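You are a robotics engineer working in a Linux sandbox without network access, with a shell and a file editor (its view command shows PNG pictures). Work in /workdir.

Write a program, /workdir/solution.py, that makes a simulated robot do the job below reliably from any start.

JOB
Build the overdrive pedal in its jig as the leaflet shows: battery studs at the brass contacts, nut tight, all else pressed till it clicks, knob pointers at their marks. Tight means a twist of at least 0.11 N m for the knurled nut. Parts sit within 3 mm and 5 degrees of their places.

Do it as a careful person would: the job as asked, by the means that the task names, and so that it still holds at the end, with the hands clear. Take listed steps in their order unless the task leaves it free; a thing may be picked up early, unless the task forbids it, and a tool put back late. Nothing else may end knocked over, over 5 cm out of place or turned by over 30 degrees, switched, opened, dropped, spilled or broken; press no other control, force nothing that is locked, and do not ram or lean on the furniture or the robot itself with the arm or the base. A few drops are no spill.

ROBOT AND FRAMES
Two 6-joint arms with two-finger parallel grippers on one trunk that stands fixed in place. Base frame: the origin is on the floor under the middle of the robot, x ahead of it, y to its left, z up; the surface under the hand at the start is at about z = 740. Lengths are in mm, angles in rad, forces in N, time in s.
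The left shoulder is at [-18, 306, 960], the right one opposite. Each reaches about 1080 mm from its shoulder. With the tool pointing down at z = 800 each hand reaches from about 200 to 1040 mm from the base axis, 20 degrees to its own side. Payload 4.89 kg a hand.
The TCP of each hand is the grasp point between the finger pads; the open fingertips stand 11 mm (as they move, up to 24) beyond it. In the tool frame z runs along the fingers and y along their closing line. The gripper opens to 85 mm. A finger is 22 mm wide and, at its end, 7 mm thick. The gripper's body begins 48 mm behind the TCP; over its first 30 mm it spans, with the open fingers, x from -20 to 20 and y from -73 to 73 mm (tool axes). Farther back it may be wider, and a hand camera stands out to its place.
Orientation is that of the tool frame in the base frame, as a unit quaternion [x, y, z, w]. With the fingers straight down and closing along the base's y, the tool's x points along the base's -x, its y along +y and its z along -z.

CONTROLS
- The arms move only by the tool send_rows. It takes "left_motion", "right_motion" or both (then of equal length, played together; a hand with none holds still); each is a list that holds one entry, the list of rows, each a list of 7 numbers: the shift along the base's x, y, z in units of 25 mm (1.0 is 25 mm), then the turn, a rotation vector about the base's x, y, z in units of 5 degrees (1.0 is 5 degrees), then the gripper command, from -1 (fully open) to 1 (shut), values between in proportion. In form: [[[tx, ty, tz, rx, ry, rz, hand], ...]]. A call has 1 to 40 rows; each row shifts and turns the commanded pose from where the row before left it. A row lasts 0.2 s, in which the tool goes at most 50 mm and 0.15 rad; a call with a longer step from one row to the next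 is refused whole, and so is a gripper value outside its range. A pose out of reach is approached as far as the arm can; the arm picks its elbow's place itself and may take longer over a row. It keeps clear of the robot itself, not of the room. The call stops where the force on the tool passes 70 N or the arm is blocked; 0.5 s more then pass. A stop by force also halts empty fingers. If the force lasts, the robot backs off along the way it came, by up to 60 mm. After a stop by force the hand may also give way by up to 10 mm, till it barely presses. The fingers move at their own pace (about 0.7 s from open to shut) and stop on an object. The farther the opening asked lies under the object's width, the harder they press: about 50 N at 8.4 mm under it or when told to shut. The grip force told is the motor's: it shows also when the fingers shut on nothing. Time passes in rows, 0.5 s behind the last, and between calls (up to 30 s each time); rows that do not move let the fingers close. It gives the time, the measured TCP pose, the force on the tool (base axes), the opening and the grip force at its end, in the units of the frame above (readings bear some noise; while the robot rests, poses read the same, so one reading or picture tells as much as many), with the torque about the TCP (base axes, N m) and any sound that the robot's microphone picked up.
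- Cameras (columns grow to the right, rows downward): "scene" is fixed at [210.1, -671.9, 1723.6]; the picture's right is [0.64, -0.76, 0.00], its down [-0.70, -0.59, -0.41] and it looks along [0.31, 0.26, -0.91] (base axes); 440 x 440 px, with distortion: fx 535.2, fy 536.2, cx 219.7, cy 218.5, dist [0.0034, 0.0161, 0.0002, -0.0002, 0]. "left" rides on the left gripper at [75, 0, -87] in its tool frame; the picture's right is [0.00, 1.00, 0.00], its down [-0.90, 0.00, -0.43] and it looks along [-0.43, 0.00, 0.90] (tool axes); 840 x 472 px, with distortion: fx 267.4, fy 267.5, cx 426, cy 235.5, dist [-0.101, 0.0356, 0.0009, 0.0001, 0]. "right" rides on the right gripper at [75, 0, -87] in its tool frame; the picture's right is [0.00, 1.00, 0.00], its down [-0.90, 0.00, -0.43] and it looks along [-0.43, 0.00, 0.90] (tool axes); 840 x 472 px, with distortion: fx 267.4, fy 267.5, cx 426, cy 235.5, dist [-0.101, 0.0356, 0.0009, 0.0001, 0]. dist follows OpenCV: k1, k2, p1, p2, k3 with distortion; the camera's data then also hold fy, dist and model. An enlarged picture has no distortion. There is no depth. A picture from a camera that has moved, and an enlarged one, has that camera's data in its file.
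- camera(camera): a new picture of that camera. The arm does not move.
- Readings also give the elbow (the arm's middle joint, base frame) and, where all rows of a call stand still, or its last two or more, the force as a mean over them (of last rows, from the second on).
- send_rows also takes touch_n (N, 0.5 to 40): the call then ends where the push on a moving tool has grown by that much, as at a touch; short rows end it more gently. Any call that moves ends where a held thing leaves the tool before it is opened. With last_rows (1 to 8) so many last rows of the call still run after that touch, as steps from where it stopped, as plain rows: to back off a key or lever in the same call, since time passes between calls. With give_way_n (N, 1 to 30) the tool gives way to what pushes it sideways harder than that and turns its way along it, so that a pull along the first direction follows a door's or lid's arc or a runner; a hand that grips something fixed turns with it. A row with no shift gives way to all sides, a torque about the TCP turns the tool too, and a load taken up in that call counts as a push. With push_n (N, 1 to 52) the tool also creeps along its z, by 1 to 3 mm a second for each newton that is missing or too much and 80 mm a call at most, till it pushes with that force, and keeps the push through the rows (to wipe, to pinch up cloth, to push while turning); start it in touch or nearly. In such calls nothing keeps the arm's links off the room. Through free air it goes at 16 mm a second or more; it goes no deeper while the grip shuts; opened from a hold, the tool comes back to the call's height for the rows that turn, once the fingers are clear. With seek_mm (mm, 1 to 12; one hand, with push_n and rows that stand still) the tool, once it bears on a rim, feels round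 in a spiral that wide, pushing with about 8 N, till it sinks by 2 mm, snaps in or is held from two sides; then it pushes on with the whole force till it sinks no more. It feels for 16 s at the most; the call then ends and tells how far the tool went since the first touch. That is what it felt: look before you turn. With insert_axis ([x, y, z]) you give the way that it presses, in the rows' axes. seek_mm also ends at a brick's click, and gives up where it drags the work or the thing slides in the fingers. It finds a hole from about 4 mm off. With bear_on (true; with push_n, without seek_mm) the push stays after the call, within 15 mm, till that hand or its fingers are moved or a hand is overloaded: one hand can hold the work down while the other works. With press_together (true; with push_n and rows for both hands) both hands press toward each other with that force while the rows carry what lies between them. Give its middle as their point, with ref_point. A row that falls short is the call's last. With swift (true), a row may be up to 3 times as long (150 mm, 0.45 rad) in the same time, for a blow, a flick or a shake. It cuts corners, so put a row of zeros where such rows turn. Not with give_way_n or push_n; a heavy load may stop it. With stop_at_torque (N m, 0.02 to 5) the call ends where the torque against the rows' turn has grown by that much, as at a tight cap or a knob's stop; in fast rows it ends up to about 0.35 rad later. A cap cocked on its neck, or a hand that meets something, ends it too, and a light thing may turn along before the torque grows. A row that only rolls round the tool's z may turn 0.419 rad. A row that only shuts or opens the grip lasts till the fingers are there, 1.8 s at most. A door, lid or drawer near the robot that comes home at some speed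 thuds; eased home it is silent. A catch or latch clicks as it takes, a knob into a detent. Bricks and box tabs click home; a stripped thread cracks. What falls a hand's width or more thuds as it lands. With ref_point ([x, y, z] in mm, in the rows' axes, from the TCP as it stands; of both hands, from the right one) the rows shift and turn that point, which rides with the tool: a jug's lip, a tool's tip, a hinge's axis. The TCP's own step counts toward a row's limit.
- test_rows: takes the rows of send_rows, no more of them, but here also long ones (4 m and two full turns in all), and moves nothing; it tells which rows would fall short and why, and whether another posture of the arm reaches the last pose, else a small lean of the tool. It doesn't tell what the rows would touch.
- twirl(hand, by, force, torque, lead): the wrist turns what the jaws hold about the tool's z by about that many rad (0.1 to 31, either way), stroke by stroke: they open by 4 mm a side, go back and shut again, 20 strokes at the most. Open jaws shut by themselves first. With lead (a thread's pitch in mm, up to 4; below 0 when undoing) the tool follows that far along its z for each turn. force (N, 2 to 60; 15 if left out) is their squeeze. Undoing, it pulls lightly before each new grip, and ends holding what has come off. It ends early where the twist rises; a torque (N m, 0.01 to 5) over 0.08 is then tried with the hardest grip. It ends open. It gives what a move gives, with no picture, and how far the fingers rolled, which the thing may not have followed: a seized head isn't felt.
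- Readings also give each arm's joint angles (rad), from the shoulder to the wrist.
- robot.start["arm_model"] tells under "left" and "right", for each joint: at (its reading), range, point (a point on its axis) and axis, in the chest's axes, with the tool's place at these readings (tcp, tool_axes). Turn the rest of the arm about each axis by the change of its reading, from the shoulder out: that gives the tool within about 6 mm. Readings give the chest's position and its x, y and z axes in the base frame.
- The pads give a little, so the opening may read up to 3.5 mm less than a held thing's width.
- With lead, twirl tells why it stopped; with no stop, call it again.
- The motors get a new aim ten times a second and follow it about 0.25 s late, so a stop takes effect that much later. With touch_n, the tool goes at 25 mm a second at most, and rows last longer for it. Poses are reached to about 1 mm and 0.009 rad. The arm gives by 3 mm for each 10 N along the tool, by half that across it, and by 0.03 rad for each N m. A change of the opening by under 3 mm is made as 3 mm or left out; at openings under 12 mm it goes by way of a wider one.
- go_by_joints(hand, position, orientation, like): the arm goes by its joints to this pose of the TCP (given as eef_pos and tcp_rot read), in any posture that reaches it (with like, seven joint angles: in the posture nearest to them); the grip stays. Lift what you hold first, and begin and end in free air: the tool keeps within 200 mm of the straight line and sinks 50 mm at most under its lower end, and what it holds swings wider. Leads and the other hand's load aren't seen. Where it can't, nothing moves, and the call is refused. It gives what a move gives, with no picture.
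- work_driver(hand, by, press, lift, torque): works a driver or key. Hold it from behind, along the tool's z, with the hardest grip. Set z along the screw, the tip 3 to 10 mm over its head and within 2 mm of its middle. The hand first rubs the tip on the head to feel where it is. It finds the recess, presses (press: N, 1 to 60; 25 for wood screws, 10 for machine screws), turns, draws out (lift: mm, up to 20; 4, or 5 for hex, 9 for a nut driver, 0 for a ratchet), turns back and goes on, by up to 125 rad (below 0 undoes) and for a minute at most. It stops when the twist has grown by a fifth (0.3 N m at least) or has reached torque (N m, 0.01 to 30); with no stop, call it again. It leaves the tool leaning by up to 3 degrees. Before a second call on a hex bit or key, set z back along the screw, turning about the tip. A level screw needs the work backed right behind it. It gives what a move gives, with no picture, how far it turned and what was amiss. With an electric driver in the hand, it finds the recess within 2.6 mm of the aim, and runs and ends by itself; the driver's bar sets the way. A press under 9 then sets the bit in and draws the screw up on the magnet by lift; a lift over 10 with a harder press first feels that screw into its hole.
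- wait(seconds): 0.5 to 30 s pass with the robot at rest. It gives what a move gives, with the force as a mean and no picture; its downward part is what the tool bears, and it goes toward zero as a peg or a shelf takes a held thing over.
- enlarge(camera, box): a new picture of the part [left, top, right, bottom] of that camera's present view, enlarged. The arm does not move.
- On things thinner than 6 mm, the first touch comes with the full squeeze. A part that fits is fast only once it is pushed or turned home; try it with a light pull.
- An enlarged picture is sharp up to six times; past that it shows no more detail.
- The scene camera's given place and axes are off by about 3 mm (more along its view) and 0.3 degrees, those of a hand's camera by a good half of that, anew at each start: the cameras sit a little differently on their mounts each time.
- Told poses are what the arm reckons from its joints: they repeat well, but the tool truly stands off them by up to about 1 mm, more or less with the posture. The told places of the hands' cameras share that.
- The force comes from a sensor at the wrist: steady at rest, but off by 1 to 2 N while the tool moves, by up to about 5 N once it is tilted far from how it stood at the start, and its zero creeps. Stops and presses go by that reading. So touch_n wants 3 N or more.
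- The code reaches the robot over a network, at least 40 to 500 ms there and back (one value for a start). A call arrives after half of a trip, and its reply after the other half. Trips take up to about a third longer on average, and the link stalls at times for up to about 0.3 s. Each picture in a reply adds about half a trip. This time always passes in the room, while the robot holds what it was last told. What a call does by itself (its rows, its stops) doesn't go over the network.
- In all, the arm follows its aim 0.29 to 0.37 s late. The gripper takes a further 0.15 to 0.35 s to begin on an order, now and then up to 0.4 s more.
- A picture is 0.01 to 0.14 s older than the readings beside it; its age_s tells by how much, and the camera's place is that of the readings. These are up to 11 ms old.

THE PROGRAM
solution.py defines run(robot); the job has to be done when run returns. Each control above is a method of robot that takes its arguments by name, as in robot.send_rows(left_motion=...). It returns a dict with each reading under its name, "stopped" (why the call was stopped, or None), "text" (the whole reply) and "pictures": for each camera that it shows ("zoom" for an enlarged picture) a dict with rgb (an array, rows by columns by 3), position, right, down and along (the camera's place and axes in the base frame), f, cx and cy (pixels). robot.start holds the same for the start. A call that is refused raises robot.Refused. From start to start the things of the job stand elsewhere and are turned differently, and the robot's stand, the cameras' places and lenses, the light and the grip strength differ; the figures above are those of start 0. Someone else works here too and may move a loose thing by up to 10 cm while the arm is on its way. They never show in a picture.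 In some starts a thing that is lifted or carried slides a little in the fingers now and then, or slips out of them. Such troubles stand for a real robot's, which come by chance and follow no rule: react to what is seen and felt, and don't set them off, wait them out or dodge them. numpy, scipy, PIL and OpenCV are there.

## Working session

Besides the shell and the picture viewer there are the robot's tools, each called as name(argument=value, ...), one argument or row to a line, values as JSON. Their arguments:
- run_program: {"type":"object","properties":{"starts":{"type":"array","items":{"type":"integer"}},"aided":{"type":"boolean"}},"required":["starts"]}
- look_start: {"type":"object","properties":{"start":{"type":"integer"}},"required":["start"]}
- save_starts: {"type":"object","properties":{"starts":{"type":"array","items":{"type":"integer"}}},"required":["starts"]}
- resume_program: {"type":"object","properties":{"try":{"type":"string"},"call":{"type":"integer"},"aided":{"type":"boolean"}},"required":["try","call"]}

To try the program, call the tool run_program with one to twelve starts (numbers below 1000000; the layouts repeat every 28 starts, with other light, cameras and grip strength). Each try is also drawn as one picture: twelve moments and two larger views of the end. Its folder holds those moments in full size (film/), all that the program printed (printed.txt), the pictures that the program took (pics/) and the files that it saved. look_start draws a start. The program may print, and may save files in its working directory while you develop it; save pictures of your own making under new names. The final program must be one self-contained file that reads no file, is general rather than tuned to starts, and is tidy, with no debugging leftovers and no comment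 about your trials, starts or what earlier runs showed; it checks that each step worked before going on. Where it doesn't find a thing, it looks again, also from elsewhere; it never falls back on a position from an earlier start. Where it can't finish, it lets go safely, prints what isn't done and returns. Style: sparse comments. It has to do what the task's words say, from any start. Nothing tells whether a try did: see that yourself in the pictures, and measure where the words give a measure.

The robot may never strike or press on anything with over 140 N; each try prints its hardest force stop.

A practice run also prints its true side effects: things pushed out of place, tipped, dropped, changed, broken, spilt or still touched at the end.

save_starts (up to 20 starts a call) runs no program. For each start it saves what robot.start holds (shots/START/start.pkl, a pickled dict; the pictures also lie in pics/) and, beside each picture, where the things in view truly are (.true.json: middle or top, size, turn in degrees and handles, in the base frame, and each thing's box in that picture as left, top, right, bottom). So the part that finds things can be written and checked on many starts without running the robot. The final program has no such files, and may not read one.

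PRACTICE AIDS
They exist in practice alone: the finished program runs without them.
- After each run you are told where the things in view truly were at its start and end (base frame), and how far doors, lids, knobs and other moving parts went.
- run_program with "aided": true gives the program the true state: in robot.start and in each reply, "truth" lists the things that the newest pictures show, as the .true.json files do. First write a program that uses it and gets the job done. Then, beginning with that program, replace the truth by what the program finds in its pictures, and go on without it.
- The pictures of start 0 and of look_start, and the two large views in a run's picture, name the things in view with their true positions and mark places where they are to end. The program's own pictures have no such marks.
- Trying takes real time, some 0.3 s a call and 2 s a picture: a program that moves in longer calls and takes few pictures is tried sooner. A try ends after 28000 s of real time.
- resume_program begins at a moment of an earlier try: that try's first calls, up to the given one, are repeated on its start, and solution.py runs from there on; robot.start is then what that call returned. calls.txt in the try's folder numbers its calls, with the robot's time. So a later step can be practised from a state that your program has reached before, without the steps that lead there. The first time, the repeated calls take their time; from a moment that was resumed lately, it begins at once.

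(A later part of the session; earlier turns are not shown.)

View /workdir/tmp/m.png

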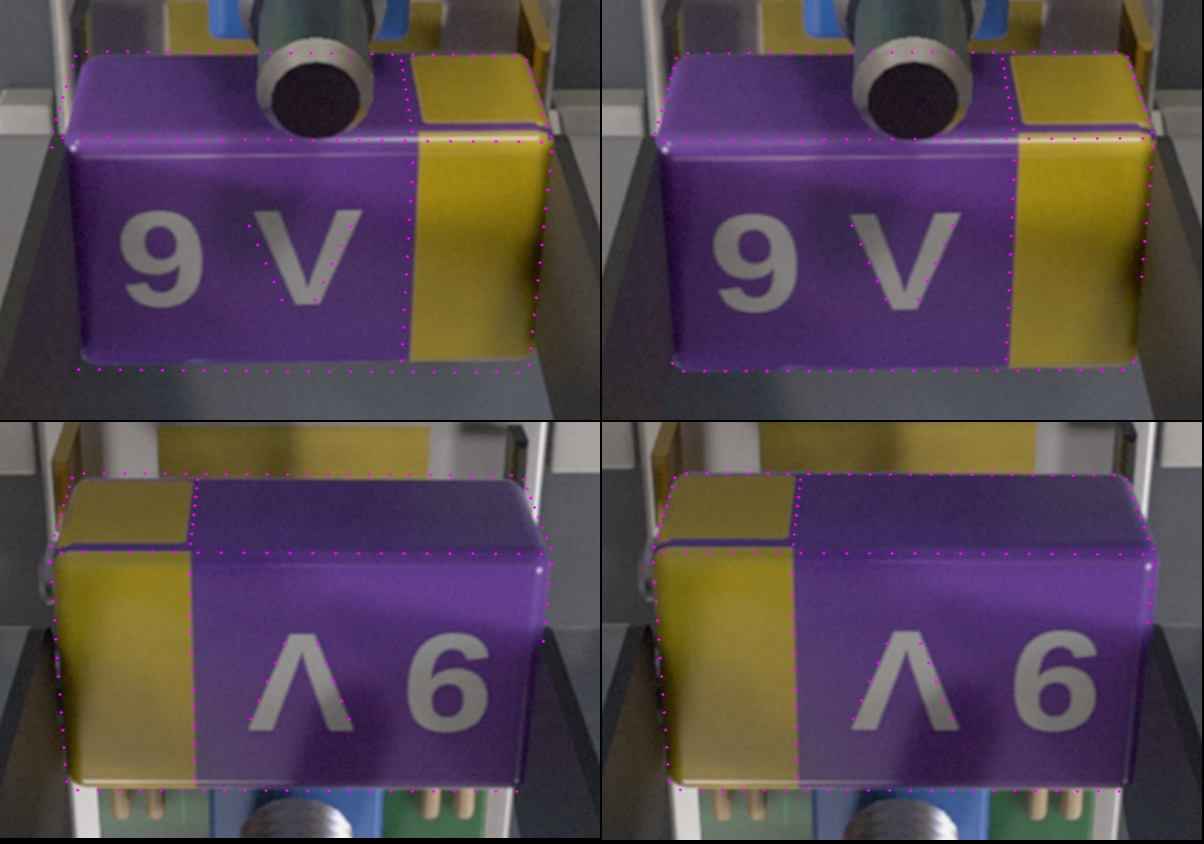

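```bash
cd /workdir && ls && wc -l src/* dev/*
```

```text
__pycache__
build.py
dev
lib0.py
log.txt
mont.py
pics
py
runs
shots
solution.py
src
start0
tmp
    97 src/a_geom.py
   160 src/b_shape.py
   102 src/b_sparts.py
   185 src/c_fit.py
    71 src/c_match.py
    75 src/c_parts.py
   139 src/c_plan.py
   212 src/d_arm.py
    98 src/e_bench.py
   197 src/f_find.py
   157 src/g_grasp.py
   315 src/h_build.py
     1 dev/_lay.py
     9 dev/_res.py
    19 dev/calib.py
    26 dev/collect.py
    38 dev/collect2.py
    32 dev/collect3.py
    25 dev/data.py
    24 dev/e1.py
    23 dev/e2.py
    40 dev/e3.py
    66 dev/flow.py
    62 dev/log.py
    20 dev/mkres.py
    20 dev/mock.py
    76 dev/phys.py
    12 dev/probe.py
    15 dev/sets.py
    49 dev/tools.py
     8 dev/truth.py
    21 dev/world.py
  2394 total
```

```bash
cd /workdir && cat src/a_geom.py src/b_shape.py src/b_sparts.py
```

```text
"""Builds the overdrive pedal: finds each part with the hand cameras, sets it upright if need be, and fits it."""
import copy
import itertools

import cv2
import numpy as np
from scipy import ndimage
from scipy.spatial.transform import Rotation

X, Y, Z = np.eye(3)
DEG = np.pi / 180


class Trouble(Exception):
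    """A step did not work out."""


class Lost(Trouble):
    """A part is nowhere to be seen."""


# ---------------------------------------------------------------- poses (4 x 4 matrices)

def unit(v):
    return np.asarray(v, float) / (np.linalg.norm(v) + 1e-12)


def pose(position=(0, 0, 0), rotation=None):
    T = np.eye(4)
    T[:3, 3] = position
    if rotation is not None:
        T[:3, :3] = rotation
    return T


def rot(vector):
    return cv2.Rodrigues(np.asarray(vector, float))[0]


def rotvec(R):
    return Rotation.from_matrix(R[:3, :3]).as_rotvec()


def turn(vector, about=(0, 0, 0)):
    R = rot(vector)
    return pose(about - R @ about, R)


def flat(x, y, z, yaw=0.0):
    return pose((x, y, z), rot(Z * yaw))


def inv(T):
    return pose(-T[:3, :3].T @ T[:3, 3], T[:3, :3].T)


def apply(T, points):
    return np.asarray(points, float) @ T[:3, :3].T + T[:3, 3]


def shifted(T, by):
    return pose(T[:3, 3] + by, T[:3, :3])


def angle(a, b):
    return float(np.arccos(np.clip(unit(a) @ unit(b), -1, 1)))


def angle_about(axis, a, b):
    return float(np.arctan2(axis @ np.cross(a, b), a @ b - (a @ axis) * (b @ axis)))


def swing(a, b):
    """The smallest rotation that takes direction a to direction b."""
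    axis = np.cross(a, b)
    if np.linalg.norm(axis) < 1e-9:
        axis = np.cross(a, X if abs(unit(a)[0]) < 0.9 else Y)
    return rot(unit(axis) * angle(a, b))


def wrap(a):
    return (a + np.pi) % (2 * np.pi) - np.pi


def heading(v):
    return float(np.arctan2(v[1], v[0]))


def level(a):
    return np.array([np.cos(a), np.sin(a), 0.0])


def hand_axes(yaw, lean=0.0):
    """Fingers down, the camera looking toward yaw; a positive lean lowers the camera's side."""
    return rot(Z * yaw) @ rot(-Y * lean) @ np.diag([-1.0, 1.0, -1.0])


# ---------------------------------------------------------------- shapes

class Shape:
    """Boxes and upright cylinders that hide what is behind them, and the edges that pictures show."""

    def __init__(self, step=2.0):
        self.step, self.face = step, np.zeros(3)
        self.boxes, self.rounds, self.flanks = np.zeros((0, 2, 3)), np.zeros((0, 5)), []
        self.points, self.tangents, self.faces = np.zeros((3, 0, 3))

    def _add(self, points, tangents, faces=None):
        self.points = np.vstack([self.points, points])
        self.tangents = np.vstack([self.tangents, np.broadcast_to(tangents, points.shape)])
        self.faces = np.vstack([self.faces, np.broadcast_to(self.face if faces is None else faces, points.shape)])
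        return self

    def on(self, face):
        """What is added next is drawn on a face that looks this way, and is not seen at a grazing angle."""
        self.face = np.array(face, float)
        return self

    def _along(self, length, least):
        count = max(least, int(length / self.step + 0.513))
        return (np.arange(count)[:, None] + 0.5) / count

    def line(self, a, b):
        a, b = np.array(a, float), np.array(b, float)
        return self._add(a + (b - a) * self._along(np.linalg.norm(b - a), 1), unit(b - a))

    def outline(self, corners, z):
        for a, b in zip(corners, corners[1:] + corners[:1]):
            self.line((*a, z), (*b, z))
        return self

    def rectangle(self, xs, ys, z):
        return self.outline([(xs[0], ys[0]), (xs[1], ys[0]), (xs[1], ys[1]), (xs[0], ys[1])], z)

    def circle(self, x, y, r, z):
        a = 2 * np.pi * self._along(2 * np.pi * r, 8)
        return self._add(np.hstack([x + r * np.cos(a), y + r * np.sin(a), z + 0 * a]),
                         np.hstack([-np.sin(a), np.cos(a), 0 * a]))

    def block(self, xs, ys, zs):
        self.boxes = np.vstack([self.boxes, np.sort(np.transpose([xs, ys, zs]), axis=0)[None]])
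        return self

    def box(self, xs, ys, zs, foot=True):
        for x, y in itertools.product(xs, ys):
            self.line((x, y, zs[0]), (x, y, zs[1]))
        if foot:
            self.rectangle(xs, ys, zs[0])
        return self.rectangle(xs, ys, zs[1]).block(xs, ys, zs)

    def cylinder(self, x, y, r, zs, bevel=0.0, foot=True):
        self.rounds = np.vstack([self.rounds, (x, y, r, zs[0], zs[1] - bevel)])
        self.flanks.append((x, y, r, zs[0] + (zs[1] - bevel - zs[0]) * self._along(zs[1] - bevel - zs[0], 1)))
        if foot:
            self.circle(x, y, r, zs[0])
        if bevel:
            self.rounds = np.vstack([self.rounds, (x, y, r - bevel, zs[1] - bevel, zs[1])])
            self.circle(x, y, r - bevel, zs[1])
        return self.circle(x, y, r, zs[1] - bevel)

    def include(self, other, at):
        """Adds another shape, shifted but not turned."""
        x, y, z = at
        self.boxes = np.vstack([self.boxes, other.boxes + at])
        self.rounds = np.vstack([self.rounds, other.rounds + (x, y, 0, z, z)])
        self.flanks += [(a + x, b + y, r, heights + z) for a, b, r, heights in other.flanks]
        return self._add(other.points + at, other.tangents, other.faces)

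    def edges(self, eye):
        """Edge points and their tangents, with the outlines of the cylinders as seen from eye."""
        shown = self.faces @ unit(eye - self.points[0]) >= 0.25 * self.faces.any(axis=1)
        points = [self.points[shown]]
        for x, y, r, heights in self.flanks:
            dx, dy = eye[0] - x, eye[1] - y
            if np.hypot(dx, dy) > 1.5 * r:
                for side in (-1, 1):
                    a = np.arctan2(dy, dx) + side * np.arccos(r / np.hypot(dx, dy))
                    points.append((x + r * np.cos(a), y + r * np.sin(a), 0) + heights * Z)
        points = np.vstack(points)
        return points, np.vstack([self.tangents[shown], np.tile(Z, (len(points) - shown.sum(), 1))])

    def hides(self, points, eye, grow=-0.06):
        ray = eye - points
        ray[np.abs(ray) < 1e-6] = 1e-6
        hidden = np.zeros(len(points), bool)
        if len(self.boxes):
            a = (self.boxes[:, None, 0] - grow - points) / ray
            b = (self.boxes[:, None, 1] + grow - points) / ray
            hidden |= (np.maximum(np.minimum(a, b).max(2), 0) < np.minimum(np.maximum(a, b).min(2), 1)).any(0)
        if len(self.rounds):
            x, y, r, low, high = self.rounds.T[:, :, None]
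            dx, dy, square = points[:, 0] - x, points[:, 1] - y, ray[:, 0] ** 2 + ray[:, 1] ** 2
            middle = -(dx * ray[:, 0] + dy * ray[:, 1]) / square
            half = np.sqrt(np.maximum(middle ** 2 - (dx * dx + dy * dy - (r + grow) ** 2) / square, 0))
            a, b = (low - grow - points[:, 2]) / ray[:, 2], (high + grow - points[:, 2]) / ray[:, 2]
            enter = np.maximum(np.maximum(middle - half, np.minimum(a, b)), 0)
            hidden |= (enter < np.minimum(np.minimum(middle + half, np.maximum(a, b)), 1)).any(0)
        return hidden

    @property
    def bounds(self):
        return self.points.min(0), self.points.max(0)

    @property
    def centre(self):
        return sum(self.bounds) / 2

    def distance(self, points):
        """How far each point is from the solids (from their common box, if far); negative inside."""
        low, high = self.bounds
        result = np.linalg.norm(np.maximum(np.maximum(low - points, points - high), 0), axis=1)
        near = result < 15
        points, gaps = points[near], []
        if len(self.boxes):
            out = np.maximum(self.boxes[:, None, 0] - points, points - self.boxes[:, None, 1])
            gaps.append(np.linalg.norm(np.maximum(out, 0), axis=2) + np.minimum(out.max(2), 0))
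        if len(self.rounds):
            x, y, r, low, high = self.rounds.T[:, :, None]
            a = np.hypot(points[:, 0] - x, points[:, 1] - y) - r
            b = np.maximum(low - points[:, 2], points[:, 2] - high)
            gaps.append(np.hypot(np.maximum(a, 0), np.maximum(b, 0)) + np.minimum(np.maximum(a, b), 0))
        result[near] = np.vstack(gaps).min(0)
        return result


def fingertip(width):
    """How far the fingertips stand beyond the TCP."""
    return float(np.interp(width, [0, 17, 25, 42, 64, 85], [23.5, 23.8, 23.5, 21.6, 17.5, 11.0]))


def gripper_shape(width):
    shape, tip, half = Shape(), fingertip(width), width / 2
    for s in (-1, 1):
        shape.block((-11, 11), (s * half, s * (half + 7.5)), (tip - 38, tip))
        shape.block((-8, 8), (s * half, s * (half + 14)), (tip - 38, tip - 14))
        shape.block((-19, 19), (s * half, s * (half + 32)), (-60, tip - 38))
    return shape.block((-38, 38), (-45, 45), (-150, -50))


def finger_points(width):
    points = [(x, s * (width / 2 + part * (7.5 + 0.42 * up)), fingertip(width) - up)
              for s in (-1, 1) for up in (0, 3, 6, 10, 15, 21, 28, 37) for x in (-11, -5.5, 0, 5.5, 11)
              for part in ((0, 0.5, 1) if up == 0 or abs(x) == 11 else (0, 1))]
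    return np.array(points)


def hand_balls(width):
    """Balls (x, y, z, radius) that fill the hand behind its fingers, with its camera and plug."""
    side = max(width / 2 + 24, 50)
    links = [(x, s * y, z, 10) for s in (-1, 1) for x in (-9, 9)
             for y, z in ((width / 2 + 15, fingertip(width) - 46), (width / 2 + 22, -40), (side, -56), (side, -72))]
    body = [(0, 0, z, 42) for z in (-92, -112, -132, -152)]
    camera = [(x, y, z, 15) for y in (-8, 8) for x, z in ((80, -92), (66, -98), (84, -106), (50, -112))]
    plug = [(x, y, -135, 18) for x in (-45, -58) for y in (-10, 10)]
    return np.array(links + body + camera + plug)


# ---------------------------------------------------------------- the kit
# Jig frame: origin on the mat under the base plate's middle, y toward the knobs, x toward the brass contacts.

TABLE = 740.0
MAT_X, MAT_Y, MAT_THICK = (-330, 330), (-145, 105), 11.0
LEAFLET = (210, 96.5, 265)
SHAFTS = {'red': (-15, 46), 'blue': (15, 46), 'yellow': (0, 20)}
SWITCH = (0, -17.5)
BARS = [((-150.3, -110), (y, y + 6.1), (0, 6.3)) for y in (-17.7, 32.4)]
LETTERING = Shape().rectangle((-70, 70), (-140, -125), 0)


def plate_shape():
    s = Shape(3.0).rectangle((-28, 28), (-63, 63), 4.5).block((-28, 28), (-63, 63), (0, 4.5))
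    for x, y in itertools.product((-18, 18), (-22, 28)):
        s.cylinder(x, y, 3.5, (4.5, 12)).cylinder(x, y, 1.75, (12, 17.8), foot=False)
    for y in (-50.3, -37.4):
        s.box((23.5, 24.9), (y - 3.9, y + 3.9), (4.5, 15.4))
    s.rectangle((-14.9, 14.9), (-53.7, -33.9), 5.1).box((-14.9, 14.9), (-30, -27.2), (4.5, 8.8))
    return s.box((-24.8, -23.6), (-53.7, -33.9), (4.5, 10)).block((-20, 20), (-60.2, -57.6), (4.5, 8.4))


def jig_shape():
    s = Shape(3.0)
    for a, b in itertools.product((-1, 1), (-1, 1)):
        corner = [(35, 70), (14, 70), (14, 63.8), (28.8, 63.8), (28.8, 47), (35, 47)]
        s.outline([(a * x, b * y) for x, y in corner], 4.4)
        s.line((a * 35, b * 70, 0), (a * 14, b * 70, 0)).line((a * 35, b * 70, 0), (a * 35, b * 47, 0))
        s.block((a * 14, a * 35), (b * 63.8, b * 70), (0, 4.4)).block((a * 28.8, a * 35), (b * 47, b * 70), (0, 4.4))
    return s


def mat_outline():
    return Shape(8.0).rectangle((-326.8, 326.8), (-143, 101.8), 0)


def mat_shape():
    s = mat_outline().block(MAT_X, MAT_Y, (-MAT_THICK, 0)).include(jig_shape(), (0, 0, 0))
    return s.box(*BARS[0]).box(*BARS[1])


def leaflet_shape():
    s = Shape(10.0)
    corners = [(-210, -LEAFLET[1], 0), (210, -LEAFLET[1], 0), (210, 0, LEAFLET[2]), (-210, 0, LEAFLET[2])]
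    for a, b in zip(corners, corners[1:] + corners[:1]):
        s.line(a, b)
    return s


def board_shape():
    s = Shape(2.5).rectangle((-23, 23), (-26.1, 54.8), 2.1).block((-23, 23), (-26.1, 54.8), (0, 2.1))
    for a in (-1, 1):
        s.circle(a * 18, -22, 2.35, 2.1).circle(a * 18, 28, 2.35, 2.1).cylinder(a * 19, 15, 2.45, (2.1, 8.3))
    for x, y in SHAFTS.values():
        s.cylinder(x, y, 7.8, (2.1, 17.9), 0.9, foot=False).cylinder(x, y, 3.1, (17.9, 34), 1.1, foot=False)
    s.box((-9, 9), (-26.5, -8.5), (2.1, 18)).box((-10.5, 10.5), (-4.7, 7.3), (2.1, 7.2))
    return s.cylinder(*SWITCH, 5.85, (18, 30.4), 0.9).cylinder(*SWITCH, 4.25, (30.4, 43.1), 1.1, foot=False)


def chip_shape():
    s = Shape(1.2).box((-10, 10), (-4.45, 4.45), (0, 9))
    for x, y in itertools.product(np.arange(-3, 4) * 2.54, (-4.6, 4.6)):
        s.on(unit(Y * y)).line((x - 0.68, y, 0.9), (x - 0.68, y, 5.2)).line((x + 0.68, y, 0.9), (x + 0.68, y, 5.2))
        s.line((x - 0.68, y, 5.2), (x + 0.68, y, 5.2)).line((x - 0.68, y, 0.9), (x + 0.68, y, 0.9))
    return s


def battery_shape():
    s = Shape(2.0).box((-21.9, 21.9), (-12.85, 12.85), (0.3, 16.4)).line((9.7, -12, 17), (9.7, 12, 17))
    for a in (-1, 1):
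        s.line((9.7, a * 13, 1), (9.7, a * 13, 16)).line((a * 1.15 - 0.1, -5, 17), (a * 4.9 - 0.1, 5.2, 17))
    return s


def cover_shape():
    s = Shape(3.0).box((-28, 28), (-63, 63), (0, 28)).circle(*SWITCH, 6.5, 28)
    for x, y in SHAFTS.values():
        s.circle(x, y, 3.7, 28).circle(x, y, 6, 28).circle(x, y, 10.3, 28)
        s.rectangle((x - 0.85, x + 0.85), (y + 10.3, y + 14.5), 28)
    return s


def nut_shape():
    return Shape(1.2).cylinder(0, 0, 12.5, (0, 9)).circle(0, 0, 6.25, 9).circle(0, 0, 7.3, 0)


def cap_shape():
    return Shape(1.2).cylinder(0, 0, 10.55, (0, 12), 1.2).circle(0, 0, 5.6, 0)


def knob_body():
    return Shape(1.2).cylinder(0, 0, 8.15, (0, 15.9), 0.8).circle(0, 0, 8.15, 11.9).circle(0, 0, 4.3, 0)


def knob_shape():
    s = knob_body()
    s.step = 0.6
    s.rectangle((-1, 1), (0.4, 8.3), 16.25)
    s.step = 3.0
    return s.line((-1, 8.4, 3), (-1, 8.4, 15)).line((1, 8.4, 3), (1, 8.4, 15))
```

```bash
cd /workdir && cat src/c_fit.py src/c_match.py src/c_parts.py
```

```text
# ---------------------------------------------------------------- fitting shapes to pictures

def camera_pose(picture):
    axes = np.transpose([picture['right'], picture['down'], picture['along']])
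    return pose(picture['position'], Rotation.from_matrix(axes).as_matrix())


def sample(image, uv):
    """Bilinear values of an image at pixel positions (..., 2)."""
    grid = np.asarray(uv, np.float32)
    values = cv2.remap(image, grid if grid.ndim == 3 else grid[None], None, cv2.INTER_LINEAR)
    return values if grid.ndim == 3 else values[0]


class View:
    """An undistorted picture with the poses of its camera and hand."""

    def __init__(self, picture, camera, tool, width):
        self.rgb, self.f = picture['rgb'], picture['f']
        self.middle = np.array([picture['cx'], picture['cy']]) - 0.5
        self.camera, self.tool, self.gripper = camera, tool, gripper_shape(width)
        self.levels, self.dim = {}, None

    @property
    def eye(self):
        return self.camera[:3, 3]

    def project(self, points):
        local = (points - self.eye) @ self.camera[:3, :3]
        depth = np.maximum(local[..., 2], 1.0)
        return local[..., :2] / depth[..., None] * self.f + self.middle, depth

    def rays(self, uv):
        return np.concatenate([(uv - self.middle) / self.f, np.ones_like(uv[..., :1])], -1) @ self.camera[:3, :3].T

    def shows(self, points, others=()):
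        uv, _ = self.project(points)
        seen = np.all((uv > 3) & (uv < np.array(self.rgb.shape[1::-1]) - 4), axis=1)
        points = points + 0.012 * (self.eye - points)
        for shape, T in [(self.gripper, self.tool), *others]:
            back = inv(T)
            seen &= ~shape.hides(apply(back, points), apply(back, self.eye), 0.5)
        return seen

    def dimmed(self):
        """The view with all that is brighter than its surroundings levelled, which brings dark things out."""
        if self.dim is None:
            shrink = min(0.4 * (self.eye[2] - TABLE) / self.f, 1)
            around = cv2.medianBlur(cv2.resize(self.rgb, None, fx=shrink, fy=shrink, interpolation=cv2.INTER_AREA), 17)
            self.dim = copy.copy(self)
            self.dim.rgb = np.minimum(self.rgb, cv2.convertScaleAbs(cv2.resize(around, self.rgb.shape[1::-1]), alpha=1.15))
            self.dim.levels = {}
        return self.dim

    def gradients(self, level):
        """Colour structure tensor at half the size for each level, in units of the picture's grain."""
        if level not in self.levels:
            image = np.log(self.rgb.astype(np.float32) + 30)
            for _ in range(level):
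                image = cv2.pyrDown(image)
            image = cv2.GaussianBlur(image, (0, 0), 1.0 if level == 0 else 0.6)
            gx, gy = cv2.Sobel(image, -1, 1, 0) / 8, cv2.Sobel(image, -1, 0, 1) / 8
            tensor = cv2.merge([cv2.transform(g, np.ones((1, 3))) for g in (gx * gx, gx * gy, gy * gy)])
            grain = np.sqrt(np.median(tensor[::3, ::3, 0] + tensor[::3, ::3, 2]))
            self.levels[level] = tensor / (2 * grain + 0.008) ** 2
        return self.levels[level]

    def edge_strength(self, uv, normals, level):
        """From 0 to 1: how clearly an edge with the given normal runs through each pixel position."""
        J = sample(self.gradients(level), uv / 2 ** level)
        nx, ny = normals[:, None, 0], normals[:, None, 1]
        across = np.maximum(J[..., 0] * nx * nx + 2 * J[..., 1] * nx * ny + J[..., 2] * ny * ny, 0)
        along = np.maximum(J[..., 0] + J[..., 2] - across, 0)
        strength = np.maximum(np.sqrt(across) - 1.5 * np.sqrt(along), 0)
        return strength / (strength + 1.5)


def whole_view(picture, tool, width):
    f, cx, cy = picture['f'], picture['cx'] - 0.5, picture['cy'] - 0.5
    lens, plain = (np.array([[f, 0, cx], [0, fy, cy], [0, 0, 1]]) for fy in (picture.get('fy', f), f))
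    rgb = cv2.undistort(picture['rgb'], lens, np.array(picture.get('dist', np.zeros(4))), None, plain)
    return View(dict(picture, rgb=rgb), camera_pose(picture), tool, width)


class Trace:
    """The edges of a shape that one view can see."""

    def __init__(self, view, shape, T, others=(), thin=1):
        eye = apply(inv(T), view.eye)
        points, tangents = (a[::thin] for a in shape.edges(eye))
        steep = np.abs(tangents @ unit(eye - points.mean(0))) > 0.94
        seen = ~steep & ~shape.hides(points, eye) & view.shows(apply(T, points), others)
        self.view, self.points, self.tangents = view, points[seen], tangents[seen]

    def lay(self, T):
        self.world = apply(T, self.points)
        self.uv, depth = self.view.project(self.world)
        self.scale = self.view.f / depth
        along = self.view.project(self.world + self.tangents @ T[:3, :3].T * 0.1)[0] - self.uv
        self.normals = along[:, ::-1] * (1, -1) / (np.linalg.norm(along, axis=1, keepdims=True) + 1e-9)

    def search(self, T, reach):
        """For each point the offset (mm) to the best edge within reach, and that edge's strength."""
        self.lay(T)
        steps = np.linspace(-reach, reach, 17)
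        level = int(np.clip(np.round(np.log2(reach / 8 * self.scale.mean())), 0, 3))
        strength = self.view.edge_strength(
            self.uv[:, None] + self.normals[:, None] * (steps * self.scale[:, None])[..., None], self.normals, level)
        left, mid, right = strength[:, :-2], strength[:, 1:-1], strength[:, 2:]
        peaks = mid * ((mid >= left) & (mid > right))
        best = np.arange(len(mid)), np.argmax(peaks * np.exp(-1.5 * (steps[1:-1] / reach) ** 2), axis=1)
        between = 0.5 * (left[best] - right[best]) / np.minimum(left[best] - 2 * mid[best] + right[best], -1e-6)
        return steps[best[1] + 1] + np.clip(between, -0.5, 0.5) * reach / 8, peaks[best]

    def pull(self):
        """How far each point moves along its normal, in mm, for a shift of the point in space."""
        local = (self.uv - self.view.middle) / self.view.f
        return np.column_stack([self.normals, -(self.normals * local).sum(1)]) @ self.view.camera[:3, :3].T


def trust(offset, strength, reach):
    return strength ** 2 / (1 + (offset / (0.35 * reach)) ** 2) ** 2


def fit(shape, T, views, reaches, others=(), prior=None, thin=1):
    """Moves a shape onto its edges in the views. prior: a pose, and spreads of shift and turn in the given axes."""
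    centre = shape.points.mean(0)
    anchor, spread, axes = prior or (T, (20, 20, 20, 0.4, 0.4, 0.4), np.eye(3))
    frame = np.kron(np.eye(2), axes)
    stiffness = frame @ np.diag(1 / np.square(spread)) @ frame.T
    for reach in reaches:
        traces = [t for t in (Trace(v, shape, T, others, thin) for v in views) if len(t.points) > 3]
        for _ in range(3):
            pivot = apply(T, centre)
            H = stiffness.copy()
            g = stiffness @ np.r_[apply(anchor, centre) - pivot, rotvec(anchor @ inv(T))]
            for trace in traces:
                offset, strength = trace.search(T, reach)
                pull = trace.pull()
                J = np.hstack([pull, np.cross(trace.world - pivot, pull)])
                weighted = J.T * trust(offset, strength, reach * 1.5) * thin / (0.5 * reach) ** 2
                H += weighted @ J
                g += weighted @ offset
            step = np.linalg.solve(H, g) * 1.2
            T = shifted(turn(step[3:], pivot) @ T, step[:3])
    return T


def support(shape, T, views, others=(), within=0.3):
    """The mean strength of the edges that lie where the shape has them, and how many points were tried."""
    found = [np.zeros(0)]
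    for trace in (Trace(v, shape, T, others) for v in views):
        if len(trace.points):
            offset, strength = trace.search(T, 3 * within)
            found.append(strength * np.exp(-0.5 * (offset / within) ** 2))
    found = np.concatenate(found)
    return float(found.sum() / max(len(found), 10)), len(found)


def adjust_mount(shape, T, views, mount):
    """Fits the camera's seat on the hand together with the pose of a shape on the mat, seen from several sides."""
    change = np.zeros(6)
    stiffness = np.diag(1 / np.square([20, 20, 0.5, 0.003, 0.003, 0.3, 1.7, 1.7, 4, 0.003, 0.003, 0.003]))
    for reach in (5, 5, 5, 4, 4, 3, 3, 2, 2, 2, 1.2, 1.2, 1.2, 0.8, 0.8):
        astray = np.r_[0, 0, T[2, 3] - TABLE - MAT_THICK, -rotvec(swing(T[:3, 2], Z)), change]
        H, g = stiffness.copy(), -stiffness @ astray
        for view in views:
            trace = Trace(view, shape, T)
            if len(trace.points) > 3:
                offset, strength = trace.search(T, reach)
                pull, R = trace.pull(), view.camera[:3, :3]
                J = np.hstack([pull, np.cross(trace.world - T[:3, 3], pull),
                               -pull @ R, -np.cross(trace.world - view.eye, pull) @ R])
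                weighted = J.T * trust(offset, strength, reach * 1.5) / max(reach, 1.5) ** 2
                H += weighted @ J
                g += weighted @ offset
        step = np.linalg.solve(H, g)
        T = shifted(turn(step[3:6], T[:3, 3]) @ T, step[:3])
        change += step[6:]
        seat = mount @ pose(change[:3], rot(change[3:]))
        for view in views:
            view.camera = view.tool @ seat
    return T, seat


# ---------------------------------------------------------------- searching for a shape's pose

CLUTTER = 0.22


def edge_maps(view, centre, cell, half):
    """Edge strengths above clutter for eight directions, on a grid of cells about the image of a point."""
    middle, depth = view.project(centre)
    pitch = cell * view.f / depth
    steps = np.arange(-half, half + 1) * pitch
    uv = middle + np.stack(np.meshgrid(steps, steps), -1)
    level = int(np.clip(np.log2(pitch), 0, 3))
    seen = view.shows((view.eye + view.rays(uv) * depth).reshape(-1, 3)).reshape(uv.shape[:2])
    maps = []
    for a in np.arange(8) * np.pi / 8:
        strength = view.edge_strength(uv, np.array([[np.cos(a), np.sin(a)]]), level).astype(np.float32)
        spread = (strength + cv2.dilate(strength, np.ones((3, 3)))) / 2
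        maps.append((spread - 0.5 * cv2.blur(spread, (9, 9)) - 0.7 * CLUTTER) * seen)
    return np.array(maps, np.float32), middle, pitch


def scan(shape, rotations, views, spot, reach, cell):
    """For each rotation the best score and pose of a shape that rests on the bench near a spot."""
    body = shape.points - shape.centre
    depths = np.array([-(body @ R[2]).min() for R in rotations])
    centre = np.array([*spot[:2], TABLE + MAT_THICK / 2 + depths.mean()])
    across = np.arange(-reach, reach + 0.01, cell)
    heights = np.arange(TABLE + depths.min() - cell, TABLE + MAT_THICK + depths.max() + 2 * cell, cell) - centre[2]
    shifts = np.stack(np.meshgrid(across, across, heights), -1).reshape(-1, 3)
    margin = int(np.linalg.norm(shifts, axis=1).max() / cell * 1.3) + 1
    half = margin + int(np.linalg.norm(body, axis=1).max() / cell * 1.5) + 2
    thin = max(1, int(1.5 * cell / shape.step))
    scores = np.zeros((len(rotations), len(shifts)), np.float32)
    for view in views:
        maps, middle, pitch = edge_maps(view, centre, cell, half)
        du, dv = np.round((view.project(centre + shifts)[0] - middle) / pitch).astype(int).clip(-margin, margin).T
        windows = np.lib.stride_tricks.sliding_window_view(maps, (np.ptp(dv) + 1, np.ptp(du) + 1), (1, 2))
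        for score, R in zip(scores, rotations):
            eye = shape.centre + (view.eye - centre) @ R
            points, tangents = (a[::thin] for a in shape.edges(eye))
            seen = ~shape.hides(points, eye)
            world = centre + (points[seen] - shape.centre) @ R.T
            uv = view.project(world)[0]
            along = view.project(world + tangents[seen] @ R.T * 0.1)[0] - uv
            bins = np.round(np.arctan2(along[:, 0], -along[:, 1]) * 8 / np.pi).astype(int) % 8
            u, v = np.round((uv - middle) / pitch).astype(int).clip(margin - half, half - margin).T + half
            lengths = np.minimum(np.linalg.norm(along, axis=1) / (0.1 * pitch / cell), 1).astype(np.float32)
            score += np.tensordot(lengths, windows[bins, v + dv.min(), u + du.min()], 1)[dv - dv.min(), du - du.min()]
    lowest = centre[2] + shifts[:, 2] - depths[:, None]
    scores[(lowest < TABLE - cell) | (lowest > TABLE + MAT_THICK + 2 * cell)] = -np.inf
    return [(float(score.max()), pose(centre + shifts[score.argmax()] - R @ shape.centre, R))
            for score, R in zip(scores, rotations)]


def evidence(shape, T, views, within, others=()):
    """The length of the edges that are where the shape has them, less a charge for each that is not."""
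    mean, count = support(shape, T, views, others, within)
    return (mean - CLUTTER) * count * shape.step


def attitudes(ups, step):
    """Rotations that put one of the given directions of a shape upward, at all headings."""
    return [rot(Z * yaw) @ swing(up, Z) for up in ups for yaw in np.arange(0, 2 * np.pi - 1e-3, step)]


def around(up, *tilts):
    """A direction and rings of directions tilted from it."""
    R = swing(Z, up)
    return [up] + [R @ rot(level(a) * tilt * DEG) @ Z for tilt in tilts for a in np.arange(8) * np.pi / 4]


# ---------------------------------------------------------------- the loose parts

class Part:
    """A loose part: its looks, how it is handled, its seat on the plate, and where it is now.

    colour is its colour beside a mat of grey 70; ups are the directions of it that may point up; twins are turns
    that leave it looking nearly the same. A pinch is (closing line, width, middle, half sides) of two opposite
    faces; a round part's may have any heading. tip is the fingertips' height on it. Above its seat it may meet a rim
    at lead_in, and should go freely down to catch. press is a point to press on, with the opening for that.
    """

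    def __init__(self, name, shape, seat, colour, ups, twins, pinches, tip, lead_in, catch, press=None, body=None):
        self.name, self.shape, self.seat, self.colour = name, shape, pose(seat), np.array(colour, float)
        self.pinches, self.tip, self.lead_in, self.catch, self.press = pinches, tip, lead_in, catch, press
        self.body, self.round, self.dark = body or shape, not len(shape.boxes), max(colour) < 60
        self.radius = np.linalg.norm(shape.points - shape.centre, axis=1).max()
        self.cell = float(np.clip(self.radius / 13, 1, 3))
        self.attitudes = attitudes(ups, min(15 * DEG, 3 * self.cell / self.radius))
        self.twins = [np.eye(4)] + [turn(v * DEG, self.body.centre) for v in twins]
        self.pose, self.doubt, self.guesses, self.misses = None, 0.0, [], []
        self.fast = self.fitted = False

    @property
    def centre(self):
        return apply(self.pose, self.shape.centre)

    def rest(self, T):
        """Which of its directions points up once it lies flat, from a pose near that."""
        up = T[2, :3]
        rests = [Z, -Z] + ([unit(up * (1, 1, 0))] if self.round else [X, -X, Y, -Y])
        return max(rests, key=lambda rest: rest @ up)

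    def seats(self, grasp):
        """Its poses on the plate that all count as seated."""
        if self.name in ('nut', 'cap'):
            return [self.seat @ turn(Z * (a - heading(grasp.tool[:3, 1]))) for a in np.arange(4) * np.pi / 2]
        return [self.seat @ turn(Z * a) for a in ((0, np.pi) if self.name == 'chip' else (0,))]

    def likeness(self, colours):
        """From 0 to 1: how like its own the given logarithmic colours are."""
        own = np.log((self.colour + 12) / 82)
        tint = own - own.mean()
        apart = colours - own
        brighter = apart.mean(-1, keepdims=True)
        spread = 0.25 * np.linalg.norm(tint) + 0.16
        return np.exp(-0.5 * (((apart - brighter) ** 2).sum(-1) / spread ** 2 + (brighter[..., 0] / 0.45) ** 2))


def kit():
    """The parts in the order of the leaflet."""
    meridian = [rot(X * a * DEG) @ Z for a in range(0, 181, 15)]
    rolls = [Z * a for a in range(15, 360, 15)]
    flips = [level(a * DEG) * 180 for a in np.arange(0, 180, 7.5)]
    return [
        Part('board', board_shape(), (0, 0, 12), (25, 75, 40), around(Z, 12), [],
             [(X, 18, (*SWITCH, 10), (0, 9, 8))], tip=9, lead_in=6.5, catch=1, press=((0, -1, 2.1), 27)),
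        Part('chip', chip_shape(), (0, 1.3, 16.5), (42, 39, 37), around(Z, 20) + around(Y, 25) + [-Z, X],
             [X * 90, X * 180, X * 270],
             [(X, 20, Z * 4.5, (0, 4.4, 4.5)), (Y, 9, Z * 4.5, (10, 0, 4.5)), (Z, 9, Z * 4.5, (10, 4.4, 0))],
             tip=3.5, lead_in=3, catch=2.6),
        Part('battery', battery_shape(), (-1, -43.8, 4.5), (100, 45, 145), around(Z, 17) + [Y, -Y],
             [Z * 180, Y * 180, X * 180],
             [(X, 46, (1, 0, 8.2), (0, 12, 8.2)), (Y, 25.7, Z * 8.2, (21, 0, 8.2)), (Z, 16.4, Z * 8.2, (21, 12, 0))],
             tip=11.5, lead_in=11, catch=0),
        Part('cover', cover_shape(), (0, 0, 4.5), (25, 110, 110), around(Z, 13), [Z * 180],
             [(X, 56, Z * 14, (0, 45, 14))], tip=15, lead_in=51, catch=2.2, press=((0, 2.6, 28), 0)),
        Part('nut', nut_shape(), (*SWITCH, 33.4), (110, 75, 20), meridian[:7], [X * 180],
             [(X, 25, Z * 4.5, Z * 4.5)], tip=2.5, lead_in=22, catch=9),
        Part('cap', cap_shape(), (*SWITCH, 46.5), (135, 135, 135), meridian, [X * 180],
             [(X, 21, Z * 5.5, Z * 5.5)], tip=2.5, lead_in=9, catch=2.7, press=(Z * 12, 0)),
        *(Part(f'{name} knob', knob_shape(), (*SHAFTS[name], 34), colour, meridian, rolls + flips,
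               [(X, 16.3, Z * 7.5, Z * 7.5)], tip=5, lead_in=13, catch=2.7, press=(Z * 16, 0), body=knob_body())
          for name, colour in (('red', (165, 25, 30)), ('blue', (35, 75, 155)), ('yellow', (195, 160, 25))))]
```

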